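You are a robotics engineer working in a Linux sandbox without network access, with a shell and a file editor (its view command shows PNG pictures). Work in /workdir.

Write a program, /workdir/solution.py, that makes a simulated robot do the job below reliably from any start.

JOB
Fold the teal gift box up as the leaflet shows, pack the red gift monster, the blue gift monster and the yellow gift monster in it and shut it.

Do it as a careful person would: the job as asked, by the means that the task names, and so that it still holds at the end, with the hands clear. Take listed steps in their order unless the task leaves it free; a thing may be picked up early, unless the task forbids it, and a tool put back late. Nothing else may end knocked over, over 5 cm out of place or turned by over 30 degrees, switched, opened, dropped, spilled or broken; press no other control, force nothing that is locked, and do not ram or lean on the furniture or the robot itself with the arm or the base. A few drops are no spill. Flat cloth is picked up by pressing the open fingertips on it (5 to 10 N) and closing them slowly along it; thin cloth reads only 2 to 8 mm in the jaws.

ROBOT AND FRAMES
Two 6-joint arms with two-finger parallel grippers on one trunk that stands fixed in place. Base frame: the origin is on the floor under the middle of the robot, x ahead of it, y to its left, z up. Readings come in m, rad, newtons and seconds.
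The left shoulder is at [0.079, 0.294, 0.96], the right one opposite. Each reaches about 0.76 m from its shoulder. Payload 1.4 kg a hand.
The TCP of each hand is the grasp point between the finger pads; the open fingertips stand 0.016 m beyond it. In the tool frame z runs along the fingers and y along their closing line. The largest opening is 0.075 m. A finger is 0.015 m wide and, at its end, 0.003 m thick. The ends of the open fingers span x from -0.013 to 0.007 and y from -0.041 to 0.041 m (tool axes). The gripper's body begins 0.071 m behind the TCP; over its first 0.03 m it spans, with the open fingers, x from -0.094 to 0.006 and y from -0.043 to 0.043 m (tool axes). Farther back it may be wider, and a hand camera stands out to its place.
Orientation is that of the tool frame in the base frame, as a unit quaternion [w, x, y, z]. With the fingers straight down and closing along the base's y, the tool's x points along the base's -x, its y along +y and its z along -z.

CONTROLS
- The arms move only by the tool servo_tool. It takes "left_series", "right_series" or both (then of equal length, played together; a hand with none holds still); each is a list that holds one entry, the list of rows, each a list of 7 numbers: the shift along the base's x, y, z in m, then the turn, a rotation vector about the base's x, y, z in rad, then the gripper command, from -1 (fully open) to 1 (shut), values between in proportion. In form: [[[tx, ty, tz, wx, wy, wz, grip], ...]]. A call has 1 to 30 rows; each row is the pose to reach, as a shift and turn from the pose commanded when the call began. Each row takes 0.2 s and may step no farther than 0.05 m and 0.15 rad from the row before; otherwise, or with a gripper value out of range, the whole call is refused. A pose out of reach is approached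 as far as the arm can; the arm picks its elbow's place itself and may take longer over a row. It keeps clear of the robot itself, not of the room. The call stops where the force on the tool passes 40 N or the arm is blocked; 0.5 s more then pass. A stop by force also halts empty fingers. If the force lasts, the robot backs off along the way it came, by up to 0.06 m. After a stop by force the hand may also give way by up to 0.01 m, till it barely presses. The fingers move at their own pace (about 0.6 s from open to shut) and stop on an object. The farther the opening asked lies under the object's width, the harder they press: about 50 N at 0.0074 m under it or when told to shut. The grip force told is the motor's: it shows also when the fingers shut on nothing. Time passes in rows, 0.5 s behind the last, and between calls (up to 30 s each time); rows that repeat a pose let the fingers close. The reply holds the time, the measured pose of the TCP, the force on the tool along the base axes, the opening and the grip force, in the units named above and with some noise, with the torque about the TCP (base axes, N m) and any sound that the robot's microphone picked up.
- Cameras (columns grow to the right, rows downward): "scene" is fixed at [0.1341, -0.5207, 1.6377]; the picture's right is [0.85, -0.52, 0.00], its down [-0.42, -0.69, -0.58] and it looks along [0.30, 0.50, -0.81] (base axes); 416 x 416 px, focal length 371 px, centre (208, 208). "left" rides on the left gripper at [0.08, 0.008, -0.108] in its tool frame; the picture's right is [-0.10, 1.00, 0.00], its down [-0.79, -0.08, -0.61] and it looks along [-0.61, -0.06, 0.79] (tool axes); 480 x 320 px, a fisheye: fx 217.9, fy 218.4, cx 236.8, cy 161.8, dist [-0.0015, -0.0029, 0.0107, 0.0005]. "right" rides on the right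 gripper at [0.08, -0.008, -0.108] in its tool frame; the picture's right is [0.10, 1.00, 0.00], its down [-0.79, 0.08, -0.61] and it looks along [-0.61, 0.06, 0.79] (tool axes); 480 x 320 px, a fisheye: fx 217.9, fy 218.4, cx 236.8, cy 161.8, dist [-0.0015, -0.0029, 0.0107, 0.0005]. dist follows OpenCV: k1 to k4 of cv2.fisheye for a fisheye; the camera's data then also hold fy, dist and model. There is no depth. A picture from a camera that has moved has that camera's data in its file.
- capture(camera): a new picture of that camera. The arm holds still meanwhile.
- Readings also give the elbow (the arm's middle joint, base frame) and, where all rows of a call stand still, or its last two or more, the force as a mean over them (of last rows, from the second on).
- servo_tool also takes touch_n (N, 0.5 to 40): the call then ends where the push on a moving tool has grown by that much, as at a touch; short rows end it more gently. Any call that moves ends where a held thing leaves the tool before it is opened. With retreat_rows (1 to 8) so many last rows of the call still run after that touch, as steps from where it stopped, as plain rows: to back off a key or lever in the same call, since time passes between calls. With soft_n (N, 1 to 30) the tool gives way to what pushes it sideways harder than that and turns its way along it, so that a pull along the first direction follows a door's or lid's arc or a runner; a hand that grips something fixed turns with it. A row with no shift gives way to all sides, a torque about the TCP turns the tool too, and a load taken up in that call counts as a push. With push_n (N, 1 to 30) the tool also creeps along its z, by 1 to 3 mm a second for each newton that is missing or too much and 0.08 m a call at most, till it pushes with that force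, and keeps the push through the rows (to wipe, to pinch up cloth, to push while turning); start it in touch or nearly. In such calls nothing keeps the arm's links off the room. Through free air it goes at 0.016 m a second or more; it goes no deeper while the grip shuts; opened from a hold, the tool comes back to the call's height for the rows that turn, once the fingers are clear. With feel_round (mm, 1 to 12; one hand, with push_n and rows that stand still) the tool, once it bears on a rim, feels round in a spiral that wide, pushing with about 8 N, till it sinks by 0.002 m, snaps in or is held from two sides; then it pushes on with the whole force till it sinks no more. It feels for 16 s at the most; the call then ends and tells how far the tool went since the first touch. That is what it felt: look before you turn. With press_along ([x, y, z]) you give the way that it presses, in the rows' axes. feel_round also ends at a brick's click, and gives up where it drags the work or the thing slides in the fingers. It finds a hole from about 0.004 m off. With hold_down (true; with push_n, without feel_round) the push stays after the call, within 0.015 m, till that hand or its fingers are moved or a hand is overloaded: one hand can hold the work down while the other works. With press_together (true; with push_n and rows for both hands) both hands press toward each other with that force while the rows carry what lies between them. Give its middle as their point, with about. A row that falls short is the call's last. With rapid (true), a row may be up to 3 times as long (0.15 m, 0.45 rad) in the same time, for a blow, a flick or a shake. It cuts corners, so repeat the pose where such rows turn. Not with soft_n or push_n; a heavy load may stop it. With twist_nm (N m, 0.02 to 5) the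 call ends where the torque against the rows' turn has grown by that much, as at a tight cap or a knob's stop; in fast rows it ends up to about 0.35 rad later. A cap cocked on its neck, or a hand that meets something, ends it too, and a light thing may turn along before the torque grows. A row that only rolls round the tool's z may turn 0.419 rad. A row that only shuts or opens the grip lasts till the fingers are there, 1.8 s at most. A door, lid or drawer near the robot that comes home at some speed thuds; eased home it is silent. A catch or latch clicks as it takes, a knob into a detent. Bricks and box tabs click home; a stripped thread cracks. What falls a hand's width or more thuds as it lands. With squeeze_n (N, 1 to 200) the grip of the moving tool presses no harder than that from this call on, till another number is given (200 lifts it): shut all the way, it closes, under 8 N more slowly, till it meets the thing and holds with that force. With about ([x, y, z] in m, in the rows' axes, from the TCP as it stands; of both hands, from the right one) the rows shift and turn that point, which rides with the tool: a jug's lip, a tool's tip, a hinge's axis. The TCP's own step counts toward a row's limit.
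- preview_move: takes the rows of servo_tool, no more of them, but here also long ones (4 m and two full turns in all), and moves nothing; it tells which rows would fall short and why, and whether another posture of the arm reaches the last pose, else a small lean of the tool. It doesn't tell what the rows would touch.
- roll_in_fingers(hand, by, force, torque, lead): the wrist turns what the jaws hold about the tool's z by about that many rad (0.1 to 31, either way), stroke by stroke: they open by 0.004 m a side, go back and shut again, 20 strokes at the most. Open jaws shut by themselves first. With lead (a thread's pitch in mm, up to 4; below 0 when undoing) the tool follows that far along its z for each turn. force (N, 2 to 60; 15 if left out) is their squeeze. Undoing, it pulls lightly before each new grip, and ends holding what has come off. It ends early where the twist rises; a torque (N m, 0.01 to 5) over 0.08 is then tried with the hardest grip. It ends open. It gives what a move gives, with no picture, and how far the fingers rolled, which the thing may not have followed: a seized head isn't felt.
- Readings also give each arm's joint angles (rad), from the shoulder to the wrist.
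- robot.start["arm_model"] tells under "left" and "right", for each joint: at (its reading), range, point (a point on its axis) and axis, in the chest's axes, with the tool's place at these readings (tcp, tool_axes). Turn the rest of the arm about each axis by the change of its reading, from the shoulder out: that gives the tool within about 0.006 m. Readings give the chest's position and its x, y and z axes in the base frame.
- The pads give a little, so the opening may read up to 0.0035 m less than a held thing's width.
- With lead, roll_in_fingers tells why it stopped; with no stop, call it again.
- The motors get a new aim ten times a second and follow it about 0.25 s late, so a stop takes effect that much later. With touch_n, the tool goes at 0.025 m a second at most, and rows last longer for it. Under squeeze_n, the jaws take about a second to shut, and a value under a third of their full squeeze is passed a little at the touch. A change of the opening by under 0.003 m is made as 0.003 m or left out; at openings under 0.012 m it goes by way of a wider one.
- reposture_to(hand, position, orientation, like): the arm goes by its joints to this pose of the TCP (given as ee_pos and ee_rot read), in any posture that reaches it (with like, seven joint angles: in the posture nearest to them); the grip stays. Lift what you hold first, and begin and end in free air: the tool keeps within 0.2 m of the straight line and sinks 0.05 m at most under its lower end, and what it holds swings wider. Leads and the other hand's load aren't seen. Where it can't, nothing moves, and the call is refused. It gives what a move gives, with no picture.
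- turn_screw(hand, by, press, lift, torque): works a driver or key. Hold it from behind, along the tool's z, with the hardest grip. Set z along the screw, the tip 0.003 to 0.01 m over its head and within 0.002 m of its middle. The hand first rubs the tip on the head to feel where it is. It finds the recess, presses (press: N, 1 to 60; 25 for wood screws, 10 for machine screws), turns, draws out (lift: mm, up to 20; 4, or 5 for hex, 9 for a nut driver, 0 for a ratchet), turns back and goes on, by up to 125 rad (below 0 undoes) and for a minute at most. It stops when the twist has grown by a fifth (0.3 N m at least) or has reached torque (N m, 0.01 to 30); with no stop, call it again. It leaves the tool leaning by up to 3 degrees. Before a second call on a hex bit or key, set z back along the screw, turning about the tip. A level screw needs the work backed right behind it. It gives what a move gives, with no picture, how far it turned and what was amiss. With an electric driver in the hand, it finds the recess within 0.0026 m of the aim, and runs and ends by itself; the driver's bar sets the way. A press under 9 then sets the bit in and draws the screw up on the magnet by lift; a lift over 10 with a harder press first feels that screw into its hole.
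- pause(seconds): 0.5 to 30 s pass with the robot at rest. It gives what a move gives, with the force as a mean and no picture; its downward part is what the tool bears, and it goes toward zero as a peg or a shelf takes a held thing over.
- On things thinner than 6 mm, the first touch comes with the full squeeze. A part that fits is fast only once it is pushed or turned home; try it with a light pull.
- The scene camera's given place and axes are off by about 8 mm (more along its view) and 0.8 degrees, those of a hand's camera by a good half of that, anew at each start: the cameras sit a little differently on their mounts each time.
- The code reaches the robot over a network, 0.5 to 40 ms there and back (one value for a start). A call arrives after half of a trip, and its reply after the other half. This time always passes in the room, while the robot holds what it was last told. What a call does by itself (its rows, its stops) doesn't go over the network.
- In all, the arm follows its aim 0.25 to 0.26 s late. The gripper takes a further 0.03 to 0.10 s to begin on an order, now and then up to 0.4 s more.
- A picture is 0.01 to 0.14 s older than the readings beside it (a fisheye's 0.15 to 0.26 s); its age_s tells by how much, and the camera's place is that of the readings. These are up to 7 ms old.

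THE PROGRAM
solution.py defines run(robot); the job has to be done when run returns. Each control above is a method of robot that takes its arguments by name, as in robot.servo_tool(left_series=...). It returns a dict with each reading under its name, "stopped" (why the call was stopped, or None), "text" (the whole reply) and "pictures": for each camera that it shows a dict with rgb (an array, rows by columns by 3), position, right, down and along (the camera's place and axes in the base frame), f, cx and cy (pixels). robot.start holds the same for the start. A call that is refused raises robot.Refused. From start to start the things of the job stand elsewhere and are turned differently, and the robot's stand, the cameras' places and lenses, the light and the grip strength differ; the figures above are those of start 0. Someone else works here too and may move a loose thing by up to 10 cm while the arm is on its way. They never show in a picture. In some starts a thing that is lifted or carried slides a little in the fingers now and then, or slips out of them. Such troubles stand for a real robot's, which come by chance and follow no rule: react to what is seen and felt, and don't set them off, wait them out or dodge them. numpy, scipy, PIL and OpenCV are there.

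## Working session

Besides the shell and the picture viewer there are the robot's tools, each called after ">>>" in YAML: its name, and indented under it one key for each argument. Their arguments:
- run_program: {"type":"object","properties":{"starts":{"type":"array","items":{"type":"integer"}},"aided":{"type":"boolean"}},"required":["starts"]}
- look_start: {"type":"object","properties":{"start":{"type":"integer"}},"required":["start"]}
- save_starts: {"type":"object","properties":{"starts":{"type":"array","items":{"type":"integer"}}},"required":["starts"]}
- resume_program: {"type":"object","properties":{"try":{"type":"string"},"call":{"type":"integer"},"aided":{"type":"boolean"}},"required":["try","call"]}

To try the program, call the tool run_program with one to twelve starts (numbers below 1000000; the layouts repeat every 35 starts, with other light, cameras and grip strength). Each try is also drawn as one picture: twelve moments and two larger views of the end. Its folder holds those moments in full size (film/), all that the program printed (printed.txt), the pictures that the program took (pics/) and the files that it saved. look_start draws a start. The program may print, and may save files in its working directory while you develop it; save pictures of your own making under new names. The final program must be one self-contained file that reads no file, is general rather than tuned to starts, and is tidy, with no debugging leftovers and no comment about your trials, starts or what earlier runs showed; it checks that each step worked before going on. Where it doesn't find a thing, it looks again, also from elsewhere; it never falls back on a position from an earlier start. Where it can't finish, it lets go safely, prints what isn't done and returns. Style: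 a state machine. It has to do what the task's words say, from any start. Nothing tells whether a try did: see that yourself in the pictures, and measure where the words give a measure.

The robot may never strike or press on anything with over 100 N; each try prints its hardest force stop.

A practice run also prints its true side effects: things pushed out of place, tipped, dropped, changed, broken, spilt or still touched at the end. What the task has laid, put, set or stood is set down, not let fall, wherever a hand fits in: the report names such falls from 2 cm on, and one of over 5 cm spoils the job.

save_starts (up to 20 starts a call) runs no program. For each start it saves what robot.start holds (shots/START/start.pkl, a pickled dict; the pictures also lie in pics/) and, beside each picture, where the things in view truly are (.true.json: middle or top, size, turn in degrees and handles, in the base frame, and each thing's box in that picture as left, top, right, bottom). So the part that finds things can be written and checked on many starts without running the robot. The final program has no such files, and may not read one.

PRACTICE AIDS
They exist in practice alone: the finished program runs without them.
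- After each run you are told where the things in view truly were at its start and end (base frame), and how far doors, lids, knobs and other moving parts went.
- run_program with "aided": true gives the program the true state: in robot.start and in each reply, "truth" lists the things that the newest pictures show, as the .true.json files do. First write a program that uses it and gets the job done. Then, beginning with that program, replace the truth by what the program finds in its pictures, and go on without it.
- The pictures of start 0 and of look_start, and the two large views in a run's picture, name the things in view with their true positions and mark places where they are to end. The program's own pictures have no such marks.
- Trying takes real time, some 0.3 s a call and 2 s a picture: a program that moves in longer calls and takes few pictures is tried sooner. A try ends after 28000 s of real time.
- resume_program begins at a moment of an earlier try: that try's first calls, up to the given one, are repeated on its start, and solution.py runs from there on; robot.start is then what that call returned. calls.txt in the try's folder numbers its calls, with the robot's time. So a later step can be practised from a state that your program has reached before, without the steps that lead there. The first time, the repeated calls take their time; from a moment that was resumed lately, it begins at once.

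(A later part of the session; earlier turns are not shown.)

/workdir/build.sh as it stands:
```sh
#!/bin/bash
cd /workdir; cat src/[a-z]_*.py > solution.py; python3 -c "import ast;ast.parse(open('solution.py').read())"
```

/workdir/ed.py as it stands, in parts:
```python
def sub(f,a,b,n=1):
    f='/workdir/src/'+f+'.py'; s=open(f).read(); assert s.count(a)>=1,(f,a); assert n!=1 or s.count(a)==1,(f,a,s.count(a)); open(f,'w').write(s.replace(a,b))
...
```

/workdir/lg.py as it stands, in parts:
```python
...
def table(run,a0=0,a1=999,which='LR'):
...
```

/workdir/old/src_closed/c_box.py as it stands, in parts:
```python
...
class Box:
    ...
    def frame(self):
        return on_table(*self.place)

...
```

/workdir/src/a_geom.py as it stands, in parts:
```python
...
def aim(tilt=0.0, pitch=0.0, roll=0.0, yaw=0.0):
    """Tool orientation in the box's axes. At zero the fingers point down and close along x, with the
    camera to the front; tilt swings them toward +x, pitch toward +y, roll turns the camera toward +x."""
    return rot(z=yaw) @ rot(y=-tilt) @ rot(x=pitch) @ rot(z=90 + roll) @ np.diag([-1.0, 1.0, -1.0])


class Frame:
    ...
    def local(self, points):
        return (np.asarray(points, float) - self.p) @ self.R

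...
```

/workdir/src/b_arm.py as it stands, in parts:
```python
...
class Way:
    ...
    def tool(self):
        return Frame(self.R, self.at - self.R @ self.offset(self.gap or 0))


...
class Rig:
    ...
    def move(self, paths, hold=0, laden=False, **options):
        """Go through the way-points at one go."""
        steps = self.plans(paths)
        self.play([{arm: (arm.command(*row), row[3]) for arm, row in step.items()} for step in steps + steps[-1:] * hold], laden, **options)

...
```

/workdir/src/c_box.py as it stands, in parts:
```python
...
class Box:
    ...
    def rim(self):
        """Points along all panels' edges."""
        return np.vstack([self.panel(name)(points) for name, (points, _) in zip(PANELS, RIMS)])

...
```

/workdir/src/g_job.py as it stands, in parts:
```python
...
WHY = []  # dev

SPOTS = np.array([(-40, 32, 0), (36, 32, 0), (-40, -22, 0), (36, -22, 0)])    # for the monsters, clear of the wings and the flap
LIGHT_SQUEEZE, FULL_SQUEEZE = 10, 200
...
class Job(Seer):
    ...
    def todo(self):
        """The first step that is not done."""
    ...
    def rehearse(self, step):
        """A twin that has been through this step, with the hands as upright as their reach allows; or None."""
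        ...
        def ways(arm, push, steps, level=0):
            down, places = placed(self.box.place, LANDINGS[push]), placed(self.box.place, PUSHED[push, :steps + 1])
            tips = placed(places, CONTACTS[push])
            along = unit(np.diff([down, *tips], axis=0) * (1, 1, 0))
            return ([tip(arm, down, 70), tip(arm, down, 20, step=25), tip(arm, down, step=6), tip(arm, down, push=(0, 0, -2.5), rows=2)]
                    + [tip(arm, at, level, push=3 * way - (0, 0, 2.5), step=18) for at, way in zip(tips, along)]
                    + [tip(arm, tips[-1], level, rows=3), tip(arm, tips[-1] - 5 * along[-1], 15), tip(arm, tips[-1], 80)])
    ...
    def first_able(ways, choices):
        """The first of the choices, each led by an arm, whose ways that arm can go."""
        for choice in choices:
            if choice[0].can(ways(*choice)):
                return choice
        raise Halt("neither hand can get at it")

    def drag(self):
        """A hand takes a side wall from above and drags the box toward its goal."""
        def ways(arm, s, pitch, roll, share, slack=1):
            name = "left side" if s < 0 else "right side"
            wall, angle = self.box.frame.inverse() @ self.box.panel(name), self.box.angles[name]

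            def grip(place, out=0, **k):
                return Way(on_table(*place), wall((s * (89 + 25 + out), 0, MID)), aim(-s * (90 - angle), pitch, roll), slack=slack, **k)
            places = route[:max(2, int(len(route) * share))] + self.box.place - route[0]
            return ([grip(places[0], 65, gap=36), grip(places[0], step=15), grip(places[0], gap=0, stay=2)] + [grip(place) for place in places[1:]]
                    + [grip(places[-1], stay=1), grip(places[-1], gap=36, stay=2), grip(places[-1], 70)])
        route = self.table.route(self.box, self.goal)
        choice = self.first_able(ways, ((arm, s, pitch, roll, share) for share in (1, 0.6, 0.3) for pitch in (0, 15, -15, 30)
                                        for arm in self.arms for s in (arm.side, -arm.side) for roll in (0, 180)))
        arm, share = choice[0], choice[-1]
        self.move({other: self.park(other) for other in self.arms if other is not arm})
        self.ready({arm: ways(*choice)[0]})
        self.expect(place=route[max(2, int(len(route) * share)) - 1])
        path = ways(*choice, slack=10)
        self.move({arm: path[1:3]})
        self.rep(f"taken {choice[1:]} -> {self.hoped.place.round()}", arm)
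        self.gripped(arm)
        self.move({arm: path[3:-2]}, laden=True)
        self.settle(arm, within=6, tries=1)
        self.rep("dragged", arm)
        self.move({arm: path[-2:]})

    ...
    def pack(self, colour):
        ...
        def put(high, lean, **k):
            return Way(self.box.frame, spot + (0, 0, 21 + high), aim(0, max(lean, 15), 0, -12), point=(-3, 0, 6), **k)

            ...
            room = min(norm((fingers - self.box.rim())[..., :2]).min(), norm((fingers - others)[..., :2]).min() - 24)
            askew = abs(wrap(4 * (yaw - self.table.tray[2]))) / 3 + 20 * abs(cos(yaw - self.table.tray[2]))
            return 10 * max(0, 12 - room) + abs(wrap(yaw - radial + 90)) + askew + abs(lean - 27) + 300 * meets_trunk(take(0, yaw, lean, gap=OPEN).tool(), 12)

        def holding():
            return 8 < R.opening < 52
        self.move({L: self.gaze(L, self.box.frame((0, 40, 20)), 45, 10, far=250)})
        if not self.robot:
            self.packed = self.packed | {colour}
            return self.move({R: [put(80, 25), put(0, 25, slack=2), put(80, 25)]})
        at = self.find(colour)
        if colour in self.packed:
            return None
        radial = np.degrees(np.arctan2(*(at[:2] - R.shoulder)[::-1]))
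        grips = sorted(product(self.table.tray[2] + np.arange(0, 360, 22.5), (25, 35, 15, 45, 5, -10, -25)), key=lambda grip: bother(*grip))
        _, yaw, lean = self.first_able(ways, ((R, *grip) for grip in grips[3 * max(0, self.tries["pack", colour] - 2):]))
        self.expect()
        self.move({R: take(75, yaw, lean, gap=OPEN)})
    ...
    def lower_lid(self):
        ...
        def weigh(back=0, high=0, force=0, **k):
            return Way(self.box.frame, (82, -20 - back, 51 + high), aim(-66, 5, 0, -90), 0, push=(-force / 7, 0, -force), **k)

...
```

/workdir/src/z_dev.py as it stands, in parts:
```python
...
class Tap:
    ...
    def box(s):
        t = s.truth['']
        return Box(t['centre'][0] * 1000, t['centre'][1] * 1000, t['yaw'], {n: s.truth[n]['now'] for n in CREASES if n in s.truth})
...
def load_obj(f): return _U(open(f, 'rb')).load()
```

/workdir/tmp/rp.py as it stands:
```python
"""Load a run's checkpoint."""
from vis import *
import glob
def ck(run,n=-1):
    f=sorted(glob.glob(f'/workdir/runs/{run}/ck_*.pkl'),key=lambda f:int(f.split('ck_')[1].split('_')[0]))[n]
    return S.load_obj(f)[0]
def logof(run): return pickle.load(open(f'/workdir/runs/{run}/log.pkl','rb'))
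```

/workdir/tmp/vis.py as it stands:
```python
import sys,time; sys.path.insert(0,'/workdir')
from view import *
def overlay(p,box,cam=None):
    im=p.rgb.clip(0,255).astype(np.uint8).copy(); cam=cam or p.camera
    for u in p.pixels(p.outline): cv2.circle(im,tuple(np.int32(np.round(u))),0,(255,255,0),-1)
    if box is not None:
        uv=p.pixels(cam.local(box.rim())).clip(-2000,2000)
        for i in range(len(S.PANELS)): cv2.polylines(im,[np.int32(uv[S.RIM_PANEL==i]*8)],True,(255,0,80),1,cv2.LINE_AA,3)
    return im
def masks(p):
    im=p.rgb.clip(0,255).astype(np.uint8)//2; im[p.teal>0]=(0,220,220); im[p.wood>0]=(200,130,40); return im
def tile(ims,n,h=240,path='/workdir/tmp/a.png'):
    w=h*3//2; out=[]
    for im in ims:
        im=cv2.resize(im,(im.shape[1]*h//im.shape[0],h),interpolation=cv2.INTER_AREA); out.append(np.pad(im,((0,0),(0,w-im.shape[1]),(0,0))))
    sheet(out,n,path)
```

```bash
cd /workdir; cat src/e_eyes.py; cat src/z_dev.py
```

```text
# ---------------------------------------------------------------- the cameras

BACKLASH = np.array([5, 2, 0.7, 1.5, 1.5, 1.8]) * 1e-3    # radians
WIDE = 20, 14, 10, 10, 7, 5, 3.5, 2.5, 1.7, 1.2, 0.9, 0.7, 0.7    # pixels by which a fit reaches out, round by round
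MIDDLE, NARROW = WIDE[3:], WIDE[5:]
TIPS = np.array([(6.8, -39, 14), (6.8, 39, 14)])    # the open fingers' ends as the hand's camera sees them


class Eye:
    """A camera with its errors: those of the joints that carry it, then that of its seat."""

    def __init__(self, name, arm=None):
        self.name, self.arm, self.error = name, arm, np.zeros(12)
        self.spread = np.repeat([0.025, 4, 0.009] if arm else [1, 8, 0.014], [6, 3, 3])

    def picture(self, reply, arms):
        picture, arm = Picture(reply["pictures"][self.name]), self.arm
        picture.eye = self
        if arm:
            picture.joints = arm.q - BACKLASH * np.clip((arm.sent_q - arm.q) / 0.012, -1, 1)
            picture.given, picture.open = arm.chain.pose(arm.q).inverse() @ picture.given, arm.opening > OPEN - 1
        self.place(picture)
        picture.sort([hand.pose()(part) for hand in arms for part in hand_parts(hand.opening)[1:]])
        return picture

    def place(self, picture):
        """Sets where the picture was truly taken from; gives how that changes with the errors."""
        tool, points, axes = self.arm.chain.links(picture.joints + self.error[:6]) if self.arm else (WORLD, *np.zeros((2, 6, 3)))
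        picture.camera = camera = (tool @ picture.given).nudged(self.error[6:])
        return np.c_[np.c_[np.cross(axes, camera.p - points) @ camera.R, axes @ camera.R].T, np.eye(6)]

    def fingertips(self, pictures):
        """What the fingertips in its pictures say of the camera's seat: a firmness, and the pull against it."""
        pictures = [picture for picture in pictures if picture.eye is self and self.arm and picture.open]
        H, pull = np.zeros((6, 6)), np.zeros(6)
        for tip in pictures[0].given.nudged(self.error[6:]).local(TIPS) if pictures else ():
            rays = [ray for picture in pictures for ray in picture.wedge_point(tip)]
            if len(rays) > 1:
                ray = unit(np.median(rays, 0))
                across, J = (EYE - np.outer(ray, ray)) / 0.6 ** 2, np.c_[-EYE, np.cross(EYE, tip)]
                H, pull = H + J.T @ across @ J, pull + J.T @ across @ tip
        return H, pull


def slack_of(shift=0.01, turn=0.01, bend=0.01, loose=()):
    """How far a box's place and creases may be off."""
    return np.r_[shift, shift, turn, [25 if name in loose else bend for name in CREASES]]


def calibrate(eyes, sightings):
    """Finds the cameras' errors from pairs of the flat blank and pictures of it, and puts the blanks right.
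    The blank is taken to have stayed from one sighting to the next unless the pictures say otherwise."""
    n, ties = 12 * len(eyes), np.full(len(sightings) - 1, 1e-3)
    noise = np.diag(np.repeat([0.5, 0.002], 3) ** 2)
    x = np.r_[np.ravel([eye.error for eye in eyes]), np.ravel([box.place for box, _ in sightings])]
    prior = np.r_[np.ravel([eye.spread ** -2 for eye in eyes]), np.zeros(len(x) - n)]
    for shake, scales in ((8, 3), WIDE), ((2, 0.7), NARROW):
        seen, seats = [], [eye.error[6:] for eye in eyes]
        tips = [eye.fingertips([p for _, pictures in sightings for p in pictures if scales is NARROW]) for eye in eyes]
        for k, (box, pictures) in enumerate(sightings):
            _, cameras, firmness = fit_box(box, pictures, slack_of(), shake, scales)
            seen += [(k, picture, box.frame.inverse() @ camera, np.linalg.solve(np.eye(6) + firm @ noise, firm))
                     for picture, camera, firm in zip(pictures, cameras, firmness)]
        for turn in range(15):
            H, pull = np.diag(prior + 1e-6), prior * x
            for k, picture, camera, firm in seen:
                own, at = 12 * eyes.index(picture.eye), n + 3 * k
                J, B = np.zeros((6, len(x))), on_table(*x[at:at + 3])
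                J[:, own:own + 12], C = picture.eye.place(picture), B @ camera
                J[:3, at:at + 2], J[:, at + 2] = -C.R[:2].T, -np.radians(np.r_[np.cross(EYE[2], C.p - B.p) @ C.R, C.R[2]])
                off = C.twist_to(picture.camera)
                picture.chi = off @ firm @ off
                weighted = J.T @ firm / (1 + off @ firm @ off / 25 * (turn > 1))
                H, pull = H + weighted @ J, pull + weighted @ off
            for k, (firm, off) in enumerate(tips):
                own = slice(12 * k + 6, 12 * k + 12)
                H[own, own] += firm
                pull[own] += off + firm @ (x[own] - seats[k])
            for k in range(len(ties)):
                J = np.zeros((3, len(x)))
                J[:, n + 3 * k:n + 3 * k + 6] = np.c_[-EYE, EYE]
                moved, scale = J @ x, np.array([1, 1, 9])
                moved[2] = wrap(moved[2])
                ties[k] = 9 / (0.01 + scale @ moved ** 2) if turn > 1 else 1e-3
                H, pull = H + ties[k] * (J.T * scale) @ J, pull + ties[k] * (J.T * scale) @ moved
            x -= np.linalg.solve(H, pull)
            for eye, error in zip(eyes, x[:n].reshape(-1, 12)):
                eye.error = error.copy()
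        for sighting, place in zip(sightings, x[n:].reshape(-1, 3)):
            sighting[0] = Box(*place)
            for picture in sighting[1]:
                picture.eye.place(picture)
    for eye in eyes:
        if eye.arm:
            eye.arm.offset = eye.error[:6]


def best_fit(guesses, pictures, slack, shake, scales):
    """The best of the boxes fitted from these guesses; `right` and `wrong` are the areas that speak for and against it."""
    fits = []
    for guess in guesses:
        box, cameras, _ = fit_box(guess, pictures, slack, shake, scales)
        rim = box.rim()
        box.right, box.wrong = sum(picture.misfit(rim, camera) for picture, camera in zip(pictures, cameras))
        fits.append(box)
    return max(fits, key=lambda box: box.right - 2 * box.wrong)


def scan_creases(box, pictures, names):
    """The box with these creases set, one after the other, to the angles that the pictures bear out best."""
    for name in sorted(names, key=CREASES.index):
        now = box.angles[name]
        box = max((box.bent({name: angle}) for angle in [now, *range(-50 if "ear" in name else 0, 111, 10)]),
                  key=lambda other: sum(picture.agreement(other.rim()) for picture in pictures) - 0.4 * abs(other.angles[name] - now))
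    return box


class Seer(Rig):
    """The robot with its cameras, and what it knows of the box."""

    LOOKOUTS = ((26, 6, 0), (-30, 10, 0)), ((15, 30, 40), (-45, 25, -30)), ((45, 15, -30), (-20, 25, 40))

    def __init__(self, robot):
        super().__init__(robot)
        self.eyes = [Eye("left", self.left), Eye("right", self.right), Eye("scene")]
        self.table, self.sightings, self.loose = None, [], set()
        self.monsters, self.packed, self.doubted = {}, set(), np.inf
        self.box = self.hoped = Box(430, 150, 0)

    def capture(self, *arms, scene=False):
        """Pictures from these hands; as they lag behind the readings, the arms first come to rest."""
        self.take(self.robot.pause(seconds=1))
        return [eye.picture(self.robot.capture(camera=eye.name), self.arms) for eye in self.eyes if eye.arm in arms or scene and not eye.arm]

    def gaze(self, arm, target, tilt, pitch, roll=0, far=200, gap=OPEN):
        """A way-point from which this hand's camera looks at the target, more aslant if it must."""
        for more in 0, 10, -10, 20, -20, 30, 40, 50:
            R = aim(tilt, pitch + more, roll * (1 - abs(more) / 60), -90)
            way = Way(WORLD, target - R @ (-20, 0, far - 16), R, gap, slack=20, step=46, margin=25)
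            if arm.can([way]):
                return way
        raise Halt(f"the {arm.name} hand cannot look at {np.round(target)}")

    def sight_blank(self, pictures):
        """Finds the flat blank, with cameras that may not be calibrated yet."""
        how = pictures, slack_of(100, 30), (8, 3), WIDE
        box = best_fit([self.box], *how)
        if box.wrong > 0.015 * box.right or box.right < 4e4:
            box = best_fit([box] + search_box(Box(430, 150, 0), pictures, 228, 180), *how)
        self.note("sight", box, pictures)
        if box.wrong < 0.04 * box.right and box.right > 4e4:
            self.box = self.hoped = Box(*box.place)
            self.sightings.append([self.box, pictures])

    def expect(self, angles=None, place=None):
        """Notes what the coming step is meant to change."""
        self.hoped = self.box.bent(angles or {}).moved(self.box.place if place is None else place)
        self.loose = set(angles or ())

    def believe(self, box):
        self.box, self.hoped = box, box.bent({name: self.hoped.angles[name] for name in self.loose})

    def to_lookout(self, views):
        """Aims both hands' cameras at the box, and more at the panels that were worked on."""
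        rim = self.hoped.rim()
        middle = (rim.min(0) + rim.max(0)) / 4 + self.hoped.frame.p / 2
        if 0 < len(self.loose) < 4:
            middle += 0.7 * (rim[np.isin(RIM_PANEL, [list(PANELS).index(name) for name in self.loose])].mean(0) - middle) * (1, 0, 0)
        middle[1:] = min(middle[1], 290), max(TABLE + 20, rim[:, 2].max() - 70)
        self.move({arm: self.gaze(arm, middle - (0, 50 * arm.side, 0), *view) for arm, view in zip(self.arms, views)})

    def locate(self, pictures):
        """Finds the box's place and folds in these pictures; tells whether that worked."""
        how = slack_of(10, 4, 2.5, self.loose), (0.8, 0.2), MIDDLE
        box = best_fit([self.hoped, self.box], pictures, *how)
        if box.wrong > 150:
            box = best_fit([box, scan_creases(box, pictures, self.loose)], pictures, *how)
        if box.wrong > 0.015 * box.right + 400 or box.right < 2e4:
            more = pictures + self.capture(scene=True)
            guesses = [box] + [scan_creases(guess, more, self.loose) for guess in search_box(self.hoped, more, 156, 90)]
            box = best_fit(guesses, more, *how)
            box = best_fit([box, scan_creases(box, more, CREASES)], more, *how)
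        self.note("look", box, pictures)
        if box.wrong > 0.03 * box.right + 400 or box.right < 2e4:
            return False
        self.loose = set()
        self.believe(box)
        return True

    def spot_monsters(self, pictures):
        """Notes where the monsters show, each from the nearest camera."""
        for colour in () if self.box.covered() else COLOURS:
            seen = [(norm(at - picture.camera.p), *at) for picture in pictures for at in [picture.monster(colour, self.table)] if at is not None]
            if seen:
                self.monsters[colour] = np.array(min(seen)[1:])
                x, y, _ = self.box.frame.local(self.monsters[colour])
                self.packed = self.packed - {colour} | ({colour} if abs(x) < 57 and -36 < y < 70 else set())
        self.note_monsters()

    def look(self):
        """Finds the box anew, from other lookouts if need be."""
        for views in self.LOOKOUTS:
            self.resync()
            self.to_lookout(views)
            pictures = self.capture(*self.arms)
            if self.locate(pictures):
                return self.spot_monsters(pictures)
        raise Halt("the box cannot be made out")

    def ready(self, paths):
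        """Goes to where the work begins, and makes sure that the box is still as it was; gives its frame."""
        self.move(paths)
        if not self.robot:
            return self.box.frame
        pictures = self.capture(*paths)
        box = best_fit([self.box], pictures, slack_of(2, 0.7, 1.5), (0.8, 0.2), NARROW)
        self.note("ready", box, pictures)
        doubted, self.doubted = self.doubted, np.inf
        if box.wrong < 0.04 * box.right + 400:
            self.believe(box)
        elif norm((self.box.place - doubted) * (1, 1, 3)) > 10:    # unless a look from the lookouts has just borne this place out
            self.doubted = self.box.place
            raise Halt("the box is not as it was")
        return self.box.frame


# ---------------------------------------------------------------- development harness
import glob, os, pickle, sys, traceback
np.set_printoptions(precision=3, suppress=True, linewidth=220)
AB = {n: ''.join(w[0] for w in n.split()).upper() if ' ' in n else n.upper() for n in CREASES}


class Tap:
    """Counts and logs calls, and keeps the truth."""
    def __init__(s, robot):
        s.robot = robot; s.Refused = robot.Refused; s.start = robot.start; s.n = 0; s.truth = {}; s.log = []; s.looks = []; s.job = None; s.tag = ''
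        s.last = robot.start; s.note(robot.start)
    def note(s, r):
        for t in r.get('truth') or []:
            n = t['name'].replace('teal gift box', '').strip()
            if n == 'gift monster': n += str(sum(k.startswith(n) and v['n'] == s.n for k, v in s.truth.items()))
            s.truth[n] = dict(t, n=s.n)
    def __getattr__(s, name):
        if name.startswith('__'): raise AttributeError(name)
        def call(**k):
            r = getattr(s.robot, name)(**k); s.n += 1; s.note(r)
            if 'left_ee_pos' in r: s.last = r
            odd = {x: r[x] for x in r if not x.startswith(('left_', 'right_', 'chest', 'left joints', 'right joints')) and x not in ('stopped', 'text', 'time', 'pictures', 'truth', 'taken', 'stops so far')}
            if r['stopped'] or odd: print('   ODD', s.n, str(r['stopped'] or odd)[:150])
            arms = {a.name: dict(goal=a.goal.copy(), sent=a.sent_q.copy(), offset=a.offset.copy(), reach=a.reach.copy(), push=a.push.copy(), sense=a.sense.copy()) for a in s.job.arms} if s.job else {}
            s.log.append(dict(n=s.n, call=name, tag=s.tag, r={x: v for x, v in s.last.items() if x not in ('pictures', 'truth', 'arm_model')}, pics=r.get('pictures'), truth=dict(s.truth), arms=arms))
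            return r
        return call
    def box(s):
        t = s.truth['']
        return Box(t['centre'][0] * 1000, t['centre'][1] * 1000, t['yaw'], {n: s.truth[n]['now'] for n in CREASES if n in s.truth})
    def state(s):
        if '' not in s.truth: return ''
        b = s.truth['']
        return f"box {np.round(np.array(b['centre'])*1000).astype(int)} {b['yaw']:.0f} t{b['tilt']}{'' if b['n']==s.n else '?'} " + ' '.join(f"{AB[n]}={s.truth[n]['now']:.0f}{'' if s.truth[n]['n']==s.n else '?'}" for n in CREASES if n in s.truth and abs(s.truth[n]['now']) > 1.6)


def rep(job, tag, *arms, F=None):
    t = job.robot; F = F or job.box.frame; out = []
    for a in arms:
        f = a.force(a.sent_q - a.q - a.sense * a.friction(a.q))
        r = lambda v: ' '.join(f'{x:.0f}' for x in v)
        out.append(f"{a.name[0].upper()} tip({r(F.local(a.pose()((0,0,16))))}) err({r(-a.error() @ F.R)}) F({r(f @ F.R)}) g{a.opening:.1f}")
    print(f'{t.n:3d} {tag}:', ' '.join(out), '|', t.state())


def note(job, tag, box, pictures):
    t = job.robot
    t.looks.append(dict(n=t.n, tag=tag, box=(box.place, box.angles), before=(job.box.place, job.box.angles), hoped=(job.hoped.place, job.hoped.angles), loose=set(job.loose),
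                        cams=[(p.eye.name, p.camera.R, p.camera.p) for p in pictures]))
    if tag == 'calibrated':
        for e in job.eyes: print('   ', np.round(e.error * np.repeat([1e3, 1, 1e3], [6, 3, 3]), 1))
        print('    chi', [[round(p.chi) for p in ps] for b, ps in job.sightings])
    if '' not in t.truth: return print(f'{t.n:3d} {tag.upper()}', box.place, round(getattr(box, 'right', 0)), round(getattr(box, 'wrong', 0)), ' '.join(f'{AB[n]}={a:.0f}' for n, a in box.angles.items() if abs(a) > 3))
    T = t.box()
    bad = ' '.join(f"{AB[n]}:{box.angles[n]:.0f}/{T.angles[n]:.0f}" for n in CREASES if n in t.truth and t.truth[n]['n'] > t.n - 3 and abs(box.angles[n] - T.angles[n]) > 4)
    print(f'{t.n:3d} {tag.upper()}', np.round(wrap(box.place - T.place), 1), round(getattr(box, 'right', 0)), round(getattr(box, 'wrong', 0)), bad, '|', t.state() if tag == 'look' else '')


def note_monsters(job):
    t = job.robot
    if job.box.angles['lid flap'] < 30: return
    M = [np.array(v['centre']) * 1000 for k, v in t.truth.items() if k.startswith('gift monster') and v['n'] > t.n - 2]
    print(f'{t.n:3d} MON', *[f'{c[0]}{job.box.frame.local(p)[:2].round().astype(int).tolist()}' for c, p in job.monsters.items()], sorted(job.packed), '|', *[t.box().frame.local(m).round().astype(int).tolist() for m in M])


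def run(robot):
    import time
    sys.stdout = open('out.txt', 'w', buffering=1); t0 = time.time()
    tap = Tap(robot); st = int(os.getcwd().split('start')[-1].split('_')[0])
    if robot.start.get('time', 0) > 0:
        best = None
        for f in sorted(glob.glob(f'/workdir/runs/*start{st}/ck_*.pkl')):
            d = abs(float(f.split('_')[-1][:-4]) - robot.start['time'])
            if best is None or d <= best[0] + 1e-6: best = d, f
        print('resume', best)
        job, state, tap.n, truth = load_obj(best[1]); tap.truth = truth | tap.truth; job.robot = tap
        state = NEXT or state
    else:
        job, state = Job(tap), ("survey",)
    tap.job = job; job.st = st; tries = {}
    if isinstance(job.stage, np.ndarray): job.stage = stage_of(job.todo())
    try:
        while state[0] not in ('done', 'give_up') and state[0] not in STOP:
            key = tap.tag = ' '.join(str(x) for x in state); tries[key] = tries.get(key, 0) + 1
            if state[0] != 'inspect':
                print(f'== {key} after call {tap.n} t={tap.last.get("time")}')
                if tries[key] > TRIES + 8 * (state[0] in ('push', 'drag')): break
            state = job.advance(state)
            if job.tries['inspect',] > 1: break
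            if not job.sightings or KEEP:
                job.robot = None; save_obj((job, state, tap.n, tap.truth), f'ck_{tap.n}_{tap.last["time"]:.2f}.pkl'); job.robot = tap
        print(f'== END {state} after call {tap.n} t={tap.last.get("time")} real={time.time() - t0:.0f} cpu={time.process_time():.0f}', tap.state())
    except Exception:
        print(traceback.format_exc()[-700:]); print(tap.n, tap.state())
    finally:
        pickle.dump(tap.log, open('log.pkl', 'wb')); pickle.dump(tap.looks, open('looks.pkl', 'wb'))


TRIES, KEEP, STOP, NEXT = 3, False, (), None


class _P(pickle.Pickler):
    def persistent_id(s, o): return o.__name__ if isinstance(o, type) and globals().get(o.__name__) is o and o.__name__ != 'Rotation' else None
class _U(pickle.Unpickler):
    def persistent_load(s, n): return globals()[n]
def save_obj(o, f):
    with open(f, 'wb') as h: _P(h).dump(o)
def load_obj(f): return _U(open(f, 'rb')).load()
```

```bash
cd /workdir/tmp; cat > sh1.py <<'E'
"""sh1.py run n... : raw pictures of captures (calls n)"""
from rp import *
L=logof(sys.argv[1]); ims=[]
for n in map(int,sys.argv[2:]):
    for e in L:
        if e['n']==n and e['pics']:
            ims+=[np.ascontiguousarray(p['rgb']) for p in e['pics'].values()]
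tile(ims,2,480)
E
grep -n "def tile" -A12 vis.py; python3 sh1.py 093_start63 519 520 499 500 && echo ok
```

```text
12:def tile(ims,n,h=240,path='/workdir/tmp/a.png'):
13-    w=h*3//2; out=[]
14-    for im in ims:
15-        im=cv2.resize(im,(im.shape[1]*h//im.shape[0],h),interpolation=cv2.INTER_AREA); out.append(np.pad(im,((0,0),(0,w-im.shape[1]),(0,0))))
16-    sheet(out,n,path)
ok
```

```bash
cd /workdir/tmp; sed -i 's/tile(ims,2,480)/tile(ims,2,300)/' sh1.py; python3 sh1.py 093_start63 519 520 499 500 && echo ok
```

```text
ok
```

View /workdir/tmp/a.png

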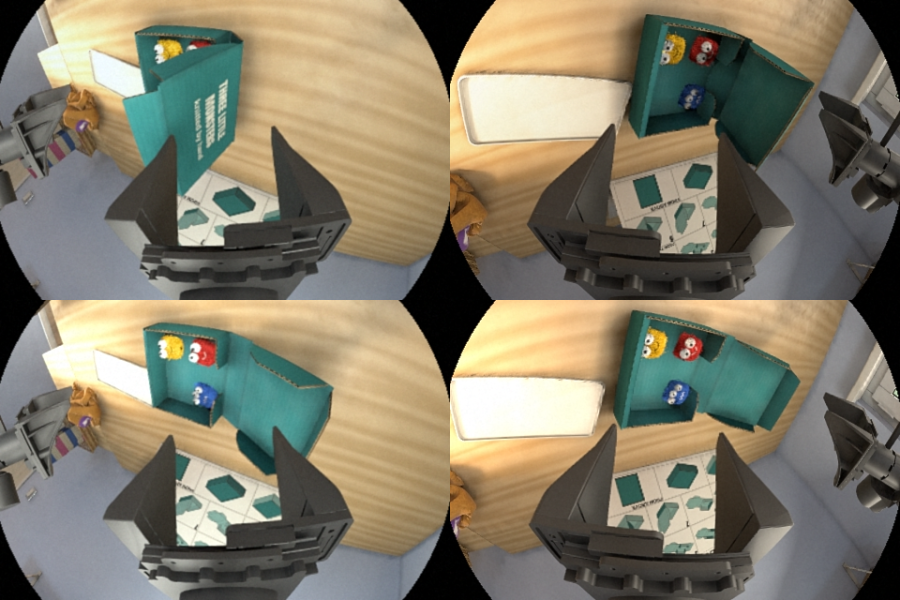

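```bash
cd /workdir/tmp; cat why.py; grep -n "def aim" -A8 ../src/a_geom.py; cat > w2.py <<'E'
from rp import *
for n in sys.argv[2:]:
    f=glob.glob(f'/workdir/runs/{sys.argv[1]}/ck_{n}_*')[0]
    j=S.load_obj(f)[0]; S.WHY.clear()
    print(n,j.box.place,j.goal,j.leeway,j.todo(),j.table.tray,j.table.foot,bool(j.rehearse(j.todo())),S.WHY)
E
python3 w2.py 093_start63 378 389 400 424 436 462 488 500 520 530
```

```text
"""why.py run/ck_N : why the next step is not workable where the box is"""
import sys,glob,numpy as np; sys.path.insert(0,'/workdir'); import solution as S
for a in sys.argv[1:]:
    job,state,n,truth=S.load_obj(glob.glob('/workdir/runs/'+a+'_*')[0]); S.WHY.clear(); st=job.todo()
    print(a,st,job.box.place.round(),job.goal,bool(job.rehearse(st)),[w for _,w in S.WHY])
61:def aim(tilt=0.0, pitch=0.0, roll=0.0, yaw=0.0):
62-    """Tool orientation in the box's axes. At zero the fingers point down and close along x, with the
63-    camera to the front; tilt swings them toward +x, pitch toward +y, roll turns the camera toward +x."""
64-    return rot(z=yaw) @ rot(y=-tilt) @ rot(x=pitch) @ rot(z=90 + roll) @ np.diag([-1.0, 1.0, -1.0])
65-
66-
67-class Frame:
68-    """A rigid frame."""
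69-
378 [414.433 129.242  -5.715] [415 130   0] 55 ('back_wall',) [ 450. -110.   69.] [681. 741.] True []
389 [415.497 124.391  -6.169] [415 130   0] 55 ('lid_flap',) [ 450. -110.   69.] [681. 741.] True []
400 [432.586 134.108  -3.525] [415 130   0] 55 ('pack', 'red') [ 450. -110.   69.] [681. 741.] True []
424 [426.696 133.168  -6.099] [340  70 -20] 57 ('pack', 'blue') [ 450. -110.   69.] [681. 741.] False [(('pack', 'blue'), 'the right hand cannot reach [447. 130. 871.]'), (('pack', 'blue'), 'the right hand cannot reach [447. 130. 871.]'), (('pack', 'blue'), 'the right hand cannot reach [447. 130. 871.]')]
436 [345.652  67.798 -21.734] [340  70 -20] 57 ('pack', 'blue') [ 450. -110.   69.] [681. 741.] True []
462 [336.655  72.312 -22.475] [340  70 -20] 57 ('pack', 'yellow') [ 450. -110.   69.] [681. 741.] True []
488 [329.748  72.281 -24.208] [430 130 -10] 59 ('shut',) [ 450. -110.   69.] [681. 741.] False [(('shut',), 'the left arm would come too near something at [421. 300. 801.]'), (('shut',), 'the left arm would come too near something at [421. 300. 801.]'), (('shut',), 'the left arm would come too near something at [421. 300. 801.]')]
500 [432.185 127.014 -11.571] [430 130 -10] 59 ('shut',) [ 450. -110.   69.] [681. 741.] True []
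520 [437.252 103.767  -8.274] [370 115  10] 61 ('shut',) [ 450. -110.   69.] [681. 741.] False [(('shut',), 'the right arm would come too near something at [512.  58. 797.]'), (('shut',), 'the right arm would come too near something at [512.  58. 797.]'), (('shut',), 'the right arm would come too near something at [512.  58. 797.]')]
530 [431.875 105.257  -5.887] [370 115  10] 63 ('shut',) [ 450. -110.   69.] [681. 741.] False [(('shut',), 'the right arm would come too near something at [509.  63. 797.]'), (('shut',), 'the right arm would come too near something at [509.  63. 797.]'), (('shut',), 'the right arm would come too near something at [509.  63. 797.]')]
```

```bash
cd /workdir; cp -r src old/src_093; cat ed.py; cat > tmp/e1.py <<'E'
import sys; sys.path.insert(0,'/workdir')
from ed import *
sub('g_job','SPOTS = np.array([(-40, 32, 0), (36, 32, 0), (-40, -22, 0), (36, -22, 0)])','SPOTS = np.array([(-40, 33, 0), (38, 33, 0), (-1, -10, 0)])')
sub('g_job','''            self.packed = self.packed | {colour}
            return self.move({R: [put(80, 25), put(0, 25, slack=2), put(80, 25)]})''','''            self.packed, self.monsters = self.packed | {colour}, self.monsters | {colour: self.box.frame(spot)}
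            return self.move({R: [put(80, 25), put(0, 25, slack=2), put(80, 25)]})''')
sub('g_job','aim(0, max(lean, 15), 0, -12), point=(-3, 0, 6), **k)','aim(0, max(lean, 15 + 24 * self.lean), 0, -12), point=(-3, 0, 6), **k)')
sub('e_eyes','abs(x) < 57 and -36 < y < 70','abs(x) < 57 and -23 < y < 70')
sub('g_job','''aim(-66, 5, 0, -90), 0, push=(-force / 7, 0, -force), **k)''','''aim(-66, 5, 0, -90), 0, push=(-force / 7, 0, -force), margin=-26, **k)''')
sub('g_job','''        route = self.table.route(self.box, self.goal)
        choice = self.first_able(ways, ((arm, s, pitch, roll, share) for share in (1, 0.6, 0.3) for pitch in (0, 15, -15, 30)
                                        for arm in self.arms for s in (arm.side, -arm.side) for roll in (0, 180)))
''','''
        def clear_of_lid(choice):
            x, y, z = ways(*choice)[1].tool().local(self.box.rim()).T
            return not np.any((abs(x) < 105) & (abs(y) < 50) & (z < -50))
        route = self.table.route(self.box, self.goal)
        choices = ((arm, s, pitch, roll, share) for share in (1, 0.6, 0.3) for pitch in (0, 15, -15, 30)
                   for arm in self.arms for s in (arm.side, -arm.side) for roll in (0, 180))
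        choice = self.first_able(ways, filter(clear_of_lid, choices))
''')
E
python3 tmp/e1.py && sh build.sh && cd tmp && python3 w2.py 093_start63 378 389 400 424 436 462 488 500 520 530; cat t.py
```

```text
def sub(f,a,b,n=1):
    f='/workdir/src/'+f+'.py'; s=open(f).read(); assert s.count(a)>=1,(f,a); assert n!=1 or s.count(a)==1,(f,a,s.count(a)); open(f,'w').write(s.replace(a,b))
def cut(f,a,b,new):
    """Replace from the start of a up to (not including) b."""
    f='/workdir/src/'+f+'.py'; s=open(f).read(); assert s.count(a)==1,(a,s.count(a)); i=s.index(a); j=s.index(b,i+1) if b else len(s); open(f,'w').write(s[:i]+new+s[j:])
378 [414.433 129.242  -5.715] [415 130   0] 55 ('back_wall',) [ 450. -110.   69.] [681. 741.] True []
389 [415.497 124.391  -6.169] [415 130   0] 55 ('lid_flap',) [ 450. -110.   69.] [681. 741.] True []
400 [432.586 134.108  -3.525] [415 130   0] 55 ('pack', 'red') [ 450. -110.   69.] [681. 741.] True []
424 [426.696 133.168  -6.099] [340  70 -20] 57 ('pack', 'blue') [ 450. -110.   69.] [681. 741.] True [(('pack', 'blue'), 'the right hand cannot reach [449. 131. 871.]'), (('pack', 'blue'), 'the right hand cannot reach [449. 131. 871.]')]
436 [345.652  67.798 -21.734] [340  70 -20] 57 ('pack', 'blue') [ 450. -110.   69.] [681. 741.] True []
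462 [336.655  72.312 -22.475] [340  70 -20] 57 ('pack', 'yellow') [ 450. -110.   69.] [681. 741.] True []
488 [329.748  72.281 -24.208] [430 130 -10] 59 ('shut',) [ 450. -110.   69.] [681. 741.] False [(('shut',), 'the left arm would come too near something at [421. 300. 801.]'), (('shut',), 'the left arm would come too near something at [421. 300. 801.]'), (('shut',), 'the left arm would come too near something at [421. 300. 801.]')]
500 [432.185 127.014 -11.571] [430 130 -10] 59 ('shut',) [ 450. -110.   69.] [681. 741.] True []
520 [437.252 103.767  -8.274] [370 115  10] 61 ('shut',) [ 450. -110.   69.] [681. 741.] True []
530 [431.875 105.257  -5.887] [370 115  10] 63 ('shut',) [ 450. -110.   69.] [681. 741.] True []
import sys,time; sys.path.insert(0,'/workdir')
from dry import *
from collections import Counter
E9={f'{h} {e} ear':92 for h in ('left','right') for e in ('front','back')}|{'left side':88,'right side':88}
F9=E9|{'front wall':90,'wall top':82,'inner wall':97}; W9=F9|{'left lid wing':94,'right lid wing':94}
def mk(n,ang,lat):
    j=S.Job(Fake(n)); j.robot=None; j.table=j.left.table=j.right.table=table_of(n); j.latched=lat; j.tucked=frozenset((h,e) for h in ("left","right") for e in ("front","back") if ang); j.box=j.hoped=S.Box(400,150,-85,ang); j.to_lookout(j.LOOKOUTS[0]); return j
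if __name__=='__main__':
  for n in map(int,sys.argv[1:]):
    out=[]
    for ang,lat in (({},False),(E9,False),(F9,True),(F9|{'left lid wing':94},True),(W9,True)):
        j=mk(n,ang,lat); t=time.time(); S.WHY.clear()
        try: p=j.best_place().round().astype(int).tolist()
        except S.Halt: p=Counter((s,w[:30]) for s,w in S.WHY).most_common(3)
        out.append(f'{p} {time.time()-t:.0f}s')
    print(n,j.table.edge.__round__(),*out,flush=True)
```

>>> resume_program:
  try: "093_start63"
  call: 516
  aided: true

```text
start 63: the program ran to its end; ended at 1064 s after 133 calls; force stops 2, the hardest at 40 N; side effects: none; picture: runs/094_start63/film.png
truly, at the start (base frame, m): teal gift box middle [0.335, 0.264, 0.741], turned -22.0 degrees; gift monster middle [0.47, -0.03, 0.76], turned 161.0 degrees; teal gift box inside top [0.336, 0.265, 0.743], turned -22.0 degrees; gift monster middle [0.443, -0.106, 0.759], turned 161.0 degrees; gift monster middle [0.417, -0.182, 0.76], turned 161.0 degrees; teal gift box front wall middle [0.299, 0.172, 0.741], turned to -0.0 degrees (shut 90.0, open 0.0); teal gift box wall top middle [0.289, 0.146, 0.741], turned to -0.0 degrees (shut 90.0, open 0.0); teal gift box right side middle [0.441, 0.222, 0.741], turned to 0.0 degrees (shut 90.0, open 0.0); teal gift box right front ear middle [0.404, 0.129, 0.741], turned to -0.0 degrees (shut 90.0, open 0.0); teal gift box inner wall middle [0.279, 0.12, 0.741], turned to -0.0 degrees (shut 90.0, open 0.0); teal gift box left side middle [0.23, 0.305, 0.741], turned to 0.0 degrees (shut 90.0, open 0.0); teal gift box left front ear middle [0.193, 0.213, 0.741], turned to -0.0 degrees (shut 90.0, open 0.0); teal gift box back wall middle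 [0.372, 0.355, 0.741], turned to -0.0 degrees (shut 90.0, open 0.0); teal gift box right back ear middle [0.477, 0.313, 0.741], turned to 0.0 degrees (shut 90.0, open 0.0); teal gift box left back ear middle [0.266, 0.397, 0.741], turned to 0.0 degrees (shut 90.0, open 0.0); teal gift box lid middle [0.406, 0.442, 0.741], turned to 0.0 degrees (shut 90.0, open 0.0)
truly, at the end (base frame, m): teal gift box middle [0.474, 0.144, 0.741], turned -5.0 degrees; gift monster middle [0.427, 0.178, 0.759], turned 165.0 degrees; teal gift box inside top [0.474, 0.146, 0.743], turned -5.0 degrees; gift monster middle [0.516, 0.176, 0.758], turned 161.0 degrees; gift monster middle [0.422, 0.111, 0.759], turned 173.0 degrees; teal gift box lid flap middle [0.48, 0.216, 0.922], turned to 66.7 degrees (shut 90.0, open 0.0); teal gift box left lid wing middle [0.398, 0.23, 0.849], turned to 95.4 degrees (shut 90.0, open 0.0); teal gift box lid middle [0.482, 0.242, 0.848], turned to 46.2 degrees (shut 90.0, open 0.0); teal gift box wall top middle [0.468, 0.073, 0.791], turned to 81.8 degrees (shut 90.0, open 0.0); teal gift box front wall middle [0.468, 0.07, 0.766], turned to 89.5 degrees (shut 90.0, open 0.0); teal gift box inner wall middle [0.469, 0.077, 0.767], turned to 97.3 degrees (shut 90.0, open 0.0); teal gift box left back ear middle [0.419, 0.22, 0.765], turned to 89.4 degrees (shut 90.0, open 0.0); teal gift box right lid wing middle [0.563, 0.217, 0.849], turned to 95.7 degrees (shut 90.0, open 0.0); teal gift box left side middle [0.386, 0.151, 0.766], turned to 91.6 degrees (shut 90.0, open 0.0); gift tray middle [0.444, -0.106, 0.745], turned 160.0 degrees; teal gift box back wall middle [0.481, 0.234, 0.76], turned to 49.8 degrees (shut 90.0, open 0.0)
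truly, parts that move: teal gift box front wall turns from 90 (shut) to 0 (open) degrees: -0 at the start, -0 to 90.6 on the way, 89.5 at the end; teal gift box wall top turns from 90 (shut) to 0 (open) degrees: -0 at the start, -0.1 to 92.6 on the way, 81.8 at the end; teal gift box right side turns from 90 (shut) to 0 (open) degrees: 0 at the start, -0.1 to 160.1 on the way, 91.2 at the end; teal gift box right front ear turns from 90 (shut) to 0 (open) degrees: -0 at the start, -75.8 to 172 on the way, 89.6 at the end; teal gift box inner wall turns from 90 (shut) to 0 (open) degrees: -0 at the start, -0 to 108 on the way, 97.3 at the end; teal gift box left side turns from 90 (shut) to 0 (open) degrees: 0 at the start, 0 to 161.5 on the way, 91.6 at the end; teal gift box left front ear turns from 90 (shut) to 0 (open) degrees: -0 at the start, -78.9 to 172 on the way, 89.6 at the end; teal gift box back wall turns from 90 (shut) to 0 (open) degrees: -0 at the start, -1.7 to 90.5 on the way, 49.8 at the end
```

```bash
cd /workdir; cat runs/094_start63/out.txt | sed -E 's/ (FW|WT|IW|LS|RS|LFE|RFE|LBE|RBE|LLW|RLW)[=:][^ ]+//g; s/ t0//' | grep -v READY | cut -c1-190
```

```text
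resume (0.0, '/workdir/runs/093_start63/ck_516_907.60.pkl')
520 LOOK [ 6.9 -3.4 -0.2] 64665 238 | box [430 107 741] -8 BW=51 LID=47 LF=67
520 MON r[-48, 28] b[43, 34] y[-47, -27] ['blue', 'red'] | [-46, 30, 19] [43, 37, 18] [-42, -36, 19]
== pack yellow after call 520 t=910.2
524 MON r[-49, 30] b[41, 37] y[-48, -36] ['blue', 'red'] | [-46, 30, 19] [43, 37, 18] [-42, -36, 19]
527 MON r[-49, 29] b[41, 37] y[-49, -24] ['blue', 'red'] | [-46, 30, 19] [43, 37, 18] [-42, -36, 19]
531 taken 270 25: R tip(-44 9 51) err(4 30 38) F(2 1 -10) g0.0 | box [474 144 741] -5 BW=50 LID=46 LF=67
532 carried: R tip(-44 9 51) err(4 30 38) F(2 1 -10) g0.0 | box [474 144 741] -5 BW=50 LID=46 LF=67
   HALT 532 the yellow monster is not in the hand
539 LOOK [ 7.7 -3.5 -0.1] 64770 1366 | box [474 144 741] -5 BW=50 LID=46 LF=67
539 MON r[-53, 28] b[37, 33] y[-53, -26] ['blue', 'red'] | [-50, 30, 19] [39, 36, 18] [-49, -37, 19]
== drag after call 539 t=938.5
   HALT 539 neither hand can get at it
545 LOOK [ 7.8 -2.5 -0. ] 84227 3669 LF:61/67 | box [474 144 741] -5 BW=50 LID=46 LF=67
549 LOOK [ 8.2 -4.4 -0.1] 61474 714 | box [474 144 741] -5 BW=50 LID=46 LF=67
549 MON r[-53, 35] b[35, 35] y[-52, -28] ['blue', 'red'] | [-50, 30, 19] [39, 36, 18] [-49, -37, 19]
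== drag after call 549 t=948.8
   HALT 549 neither hand can get at it
555 LOOK [ 8.  -2.8 -0.1] 84985 3772 LF:61/67 | box [474 144 741] -5 BW=50 LID=46 LF=67
559 LOOK [ 7.7 -3.4 -0.1] 61490 744 | box [474 144 741] -5 BW=50 LID=46 LF=67
559 MON r[-54, 34] b[33, 37] y[-54, -29] ['blue', 'red'] | [-50, 30, 19] [39, 36, 18] [-49, -37, 19]
== drag after call 559 t=960.2
   HALT 559 neither hand can get at it
565 LOOK [ 8.1 -3.3 -0. ] 84986 3811 LF:53/67 | box [474 144 741] -5 BW=50 LID=46 LF=67
569 LOOK [ 7.8 -3.5 -0.2] 60894 667 | box [474 144 741] -5 BW=50 LID=46 LF=67
569 MON r[-53, 41] b[35, 36] y[-54, -29] ['blue', 'red'] | [-50, 30, 19] [39, 36, 18] [-49, -37, 19]
== drag after call 569 t=971.9
   HALT 569 neither hand can get at it
575 LOOK [ 8.2 -3.4 -0.1] 84757 3778 LF:61/67 | box [474 144 741] -5 BW=50 LID=46 LF=67
579 LOOK [ 7.2 -3.1  0. ] 60866 708 | box [474 144 741] -5 BW=50 LID=46 LF=67
579 MON r[-54, 33] b[36, 35] y[-54, -29] ['blue', 'red'] | [-50, 30, 19] [39, 36, 18] [-49, -37, 19]
== drag after call 579 t=983.4
   HALT 579 neither hand can get at it
585 LOOK [ 7.6 -3.  -0. ] 84196 3870 | box [474 144 741] -5 BW=50 LID=46 LF=67
589 LOOK [ 7.8 -4.  -0. ] 60938 723 | box [474 144 741] -5 BW=50 LID=46 LF=67
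589 MON r[-54, 42] b[33, 36] y[-53, -29] ['blue', 'red'] | [-50, 30, 19] [39, 36, 18] [-49, -37, 19]
== drag after call 589 t=995.1
   HALT 589 neither hand can get at it
595 LOOK [ 8.  -2.8  0. ] 84545 3740 LF:52/67 | box [474 144 741] -5 BW=50 LID=46 LF=67
599 LOOK [ 7.9 -3.6  0.1] 60859 711 | box [474 144 741] -5 BW=50 LID=46 LF=67
599 MON r[-53, 34] b[33, 38] y[-54, -29] ['blue', 'red'] | [-50, 30, 19] [39, 36, 18] [-49, -37, 19]
== drag after call 599 t=1006.5
   HALT 599 neither hand can get at it
605 LOOK [ 8.4 -3.6 -0. ] 85043 3879 LF:50/67 | box [474 144 741] -5 BW=50 LID=46 LF=67
609 LOOK [ 7.1 -3.7 -0.1] 61208 740 | box [474 144 741] -5 BW=50 LID=46 LF=67
609 MON r[-52, 33] b[35, 38] y[-54, -29] ['blue', 'red'] | [-50, 30, 19] [39, 36, 18] [-49, -37, 19]
== drag after call 609 t=1017.9
   HALT 609 neither hand can get at it
615 LOOK [ 7.9 -3.2 -0.2] 84993 3720 LF:60/67 | box [474 144 741] -5 BW=50 LID=46 LF=67
619 LOOK [ 7.1 -2.8  0.1] 61216 713 | box [474 144 741] -5 BW=50 LID=46 LF=67
619 MON r[-52, 33] b[36, 34] y[-55, -29] ['blue', 'red'] | [-50, 30, 19] [39, 36, 18] [-49, -37, 19]
== drag after call 619 t=1029.5
   HALT 619 neither hand can get at it
625 LOOK [ 7.9 -3.  -0.1] 84468 3774 LF:61/67 | box [474 144 741] -5 BW=50 LID=46 LF=67
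629 LOOK [ 6.8 -2.6  0. ] 60521 1166 | box [474 144 741] -5 BW=50 LID=46 LF=67
629 MON r[-52, 33] b[35, 35] y[-55, -29] ['blue', 'red'] | [-50, 30, 19] [39, 36, 18] [-49, -37, 19]
== drag after call 629 t=1040.9
   HALT 629 neither hand can get at it
635 LOOK [ 7.7 -3.1 -0.1] 83918 3891 | box [474 144 741] -5 BW=50 LID=46 LF=67
639 LOOK [ 7.7 -3.3 -0. ] 61092 685 | box [474 144 741] -5 BW=50 LID=46 LF=67
639 MON r[-54, 33] b[35, 36] y[-55, -29] ['blue', 'red'] | [-50, 30, 19] [39, 36, 18] [-49, -37, 19]
== drag after call 639 t=1052.4
   HALT 639 neither hand can get at it
645 LOOK [ 8.2 -2.8 -0. ] 84695 3722 LF:60/67 | box [474 144 741] -5 BW=50 LID=46 LF=67
649 LOOK [ 8.  -3.8  0. ] 61003 728 | box [474 144 741] -5 BW=50 LID=46 LF=67
649 MON r[-53, 34] b[34, 35] y[-54, -29] ['blue', 'red'] | [-50, 30, 19] [39, 36, 18] [-49, -37, 19]
== drag after call 649 t=1063.6
== END ('drag',) after call 649 t=1063.6 real=254 cpu=33 box [474 144 741] -5 BW=50 LID=46 LF=67
```

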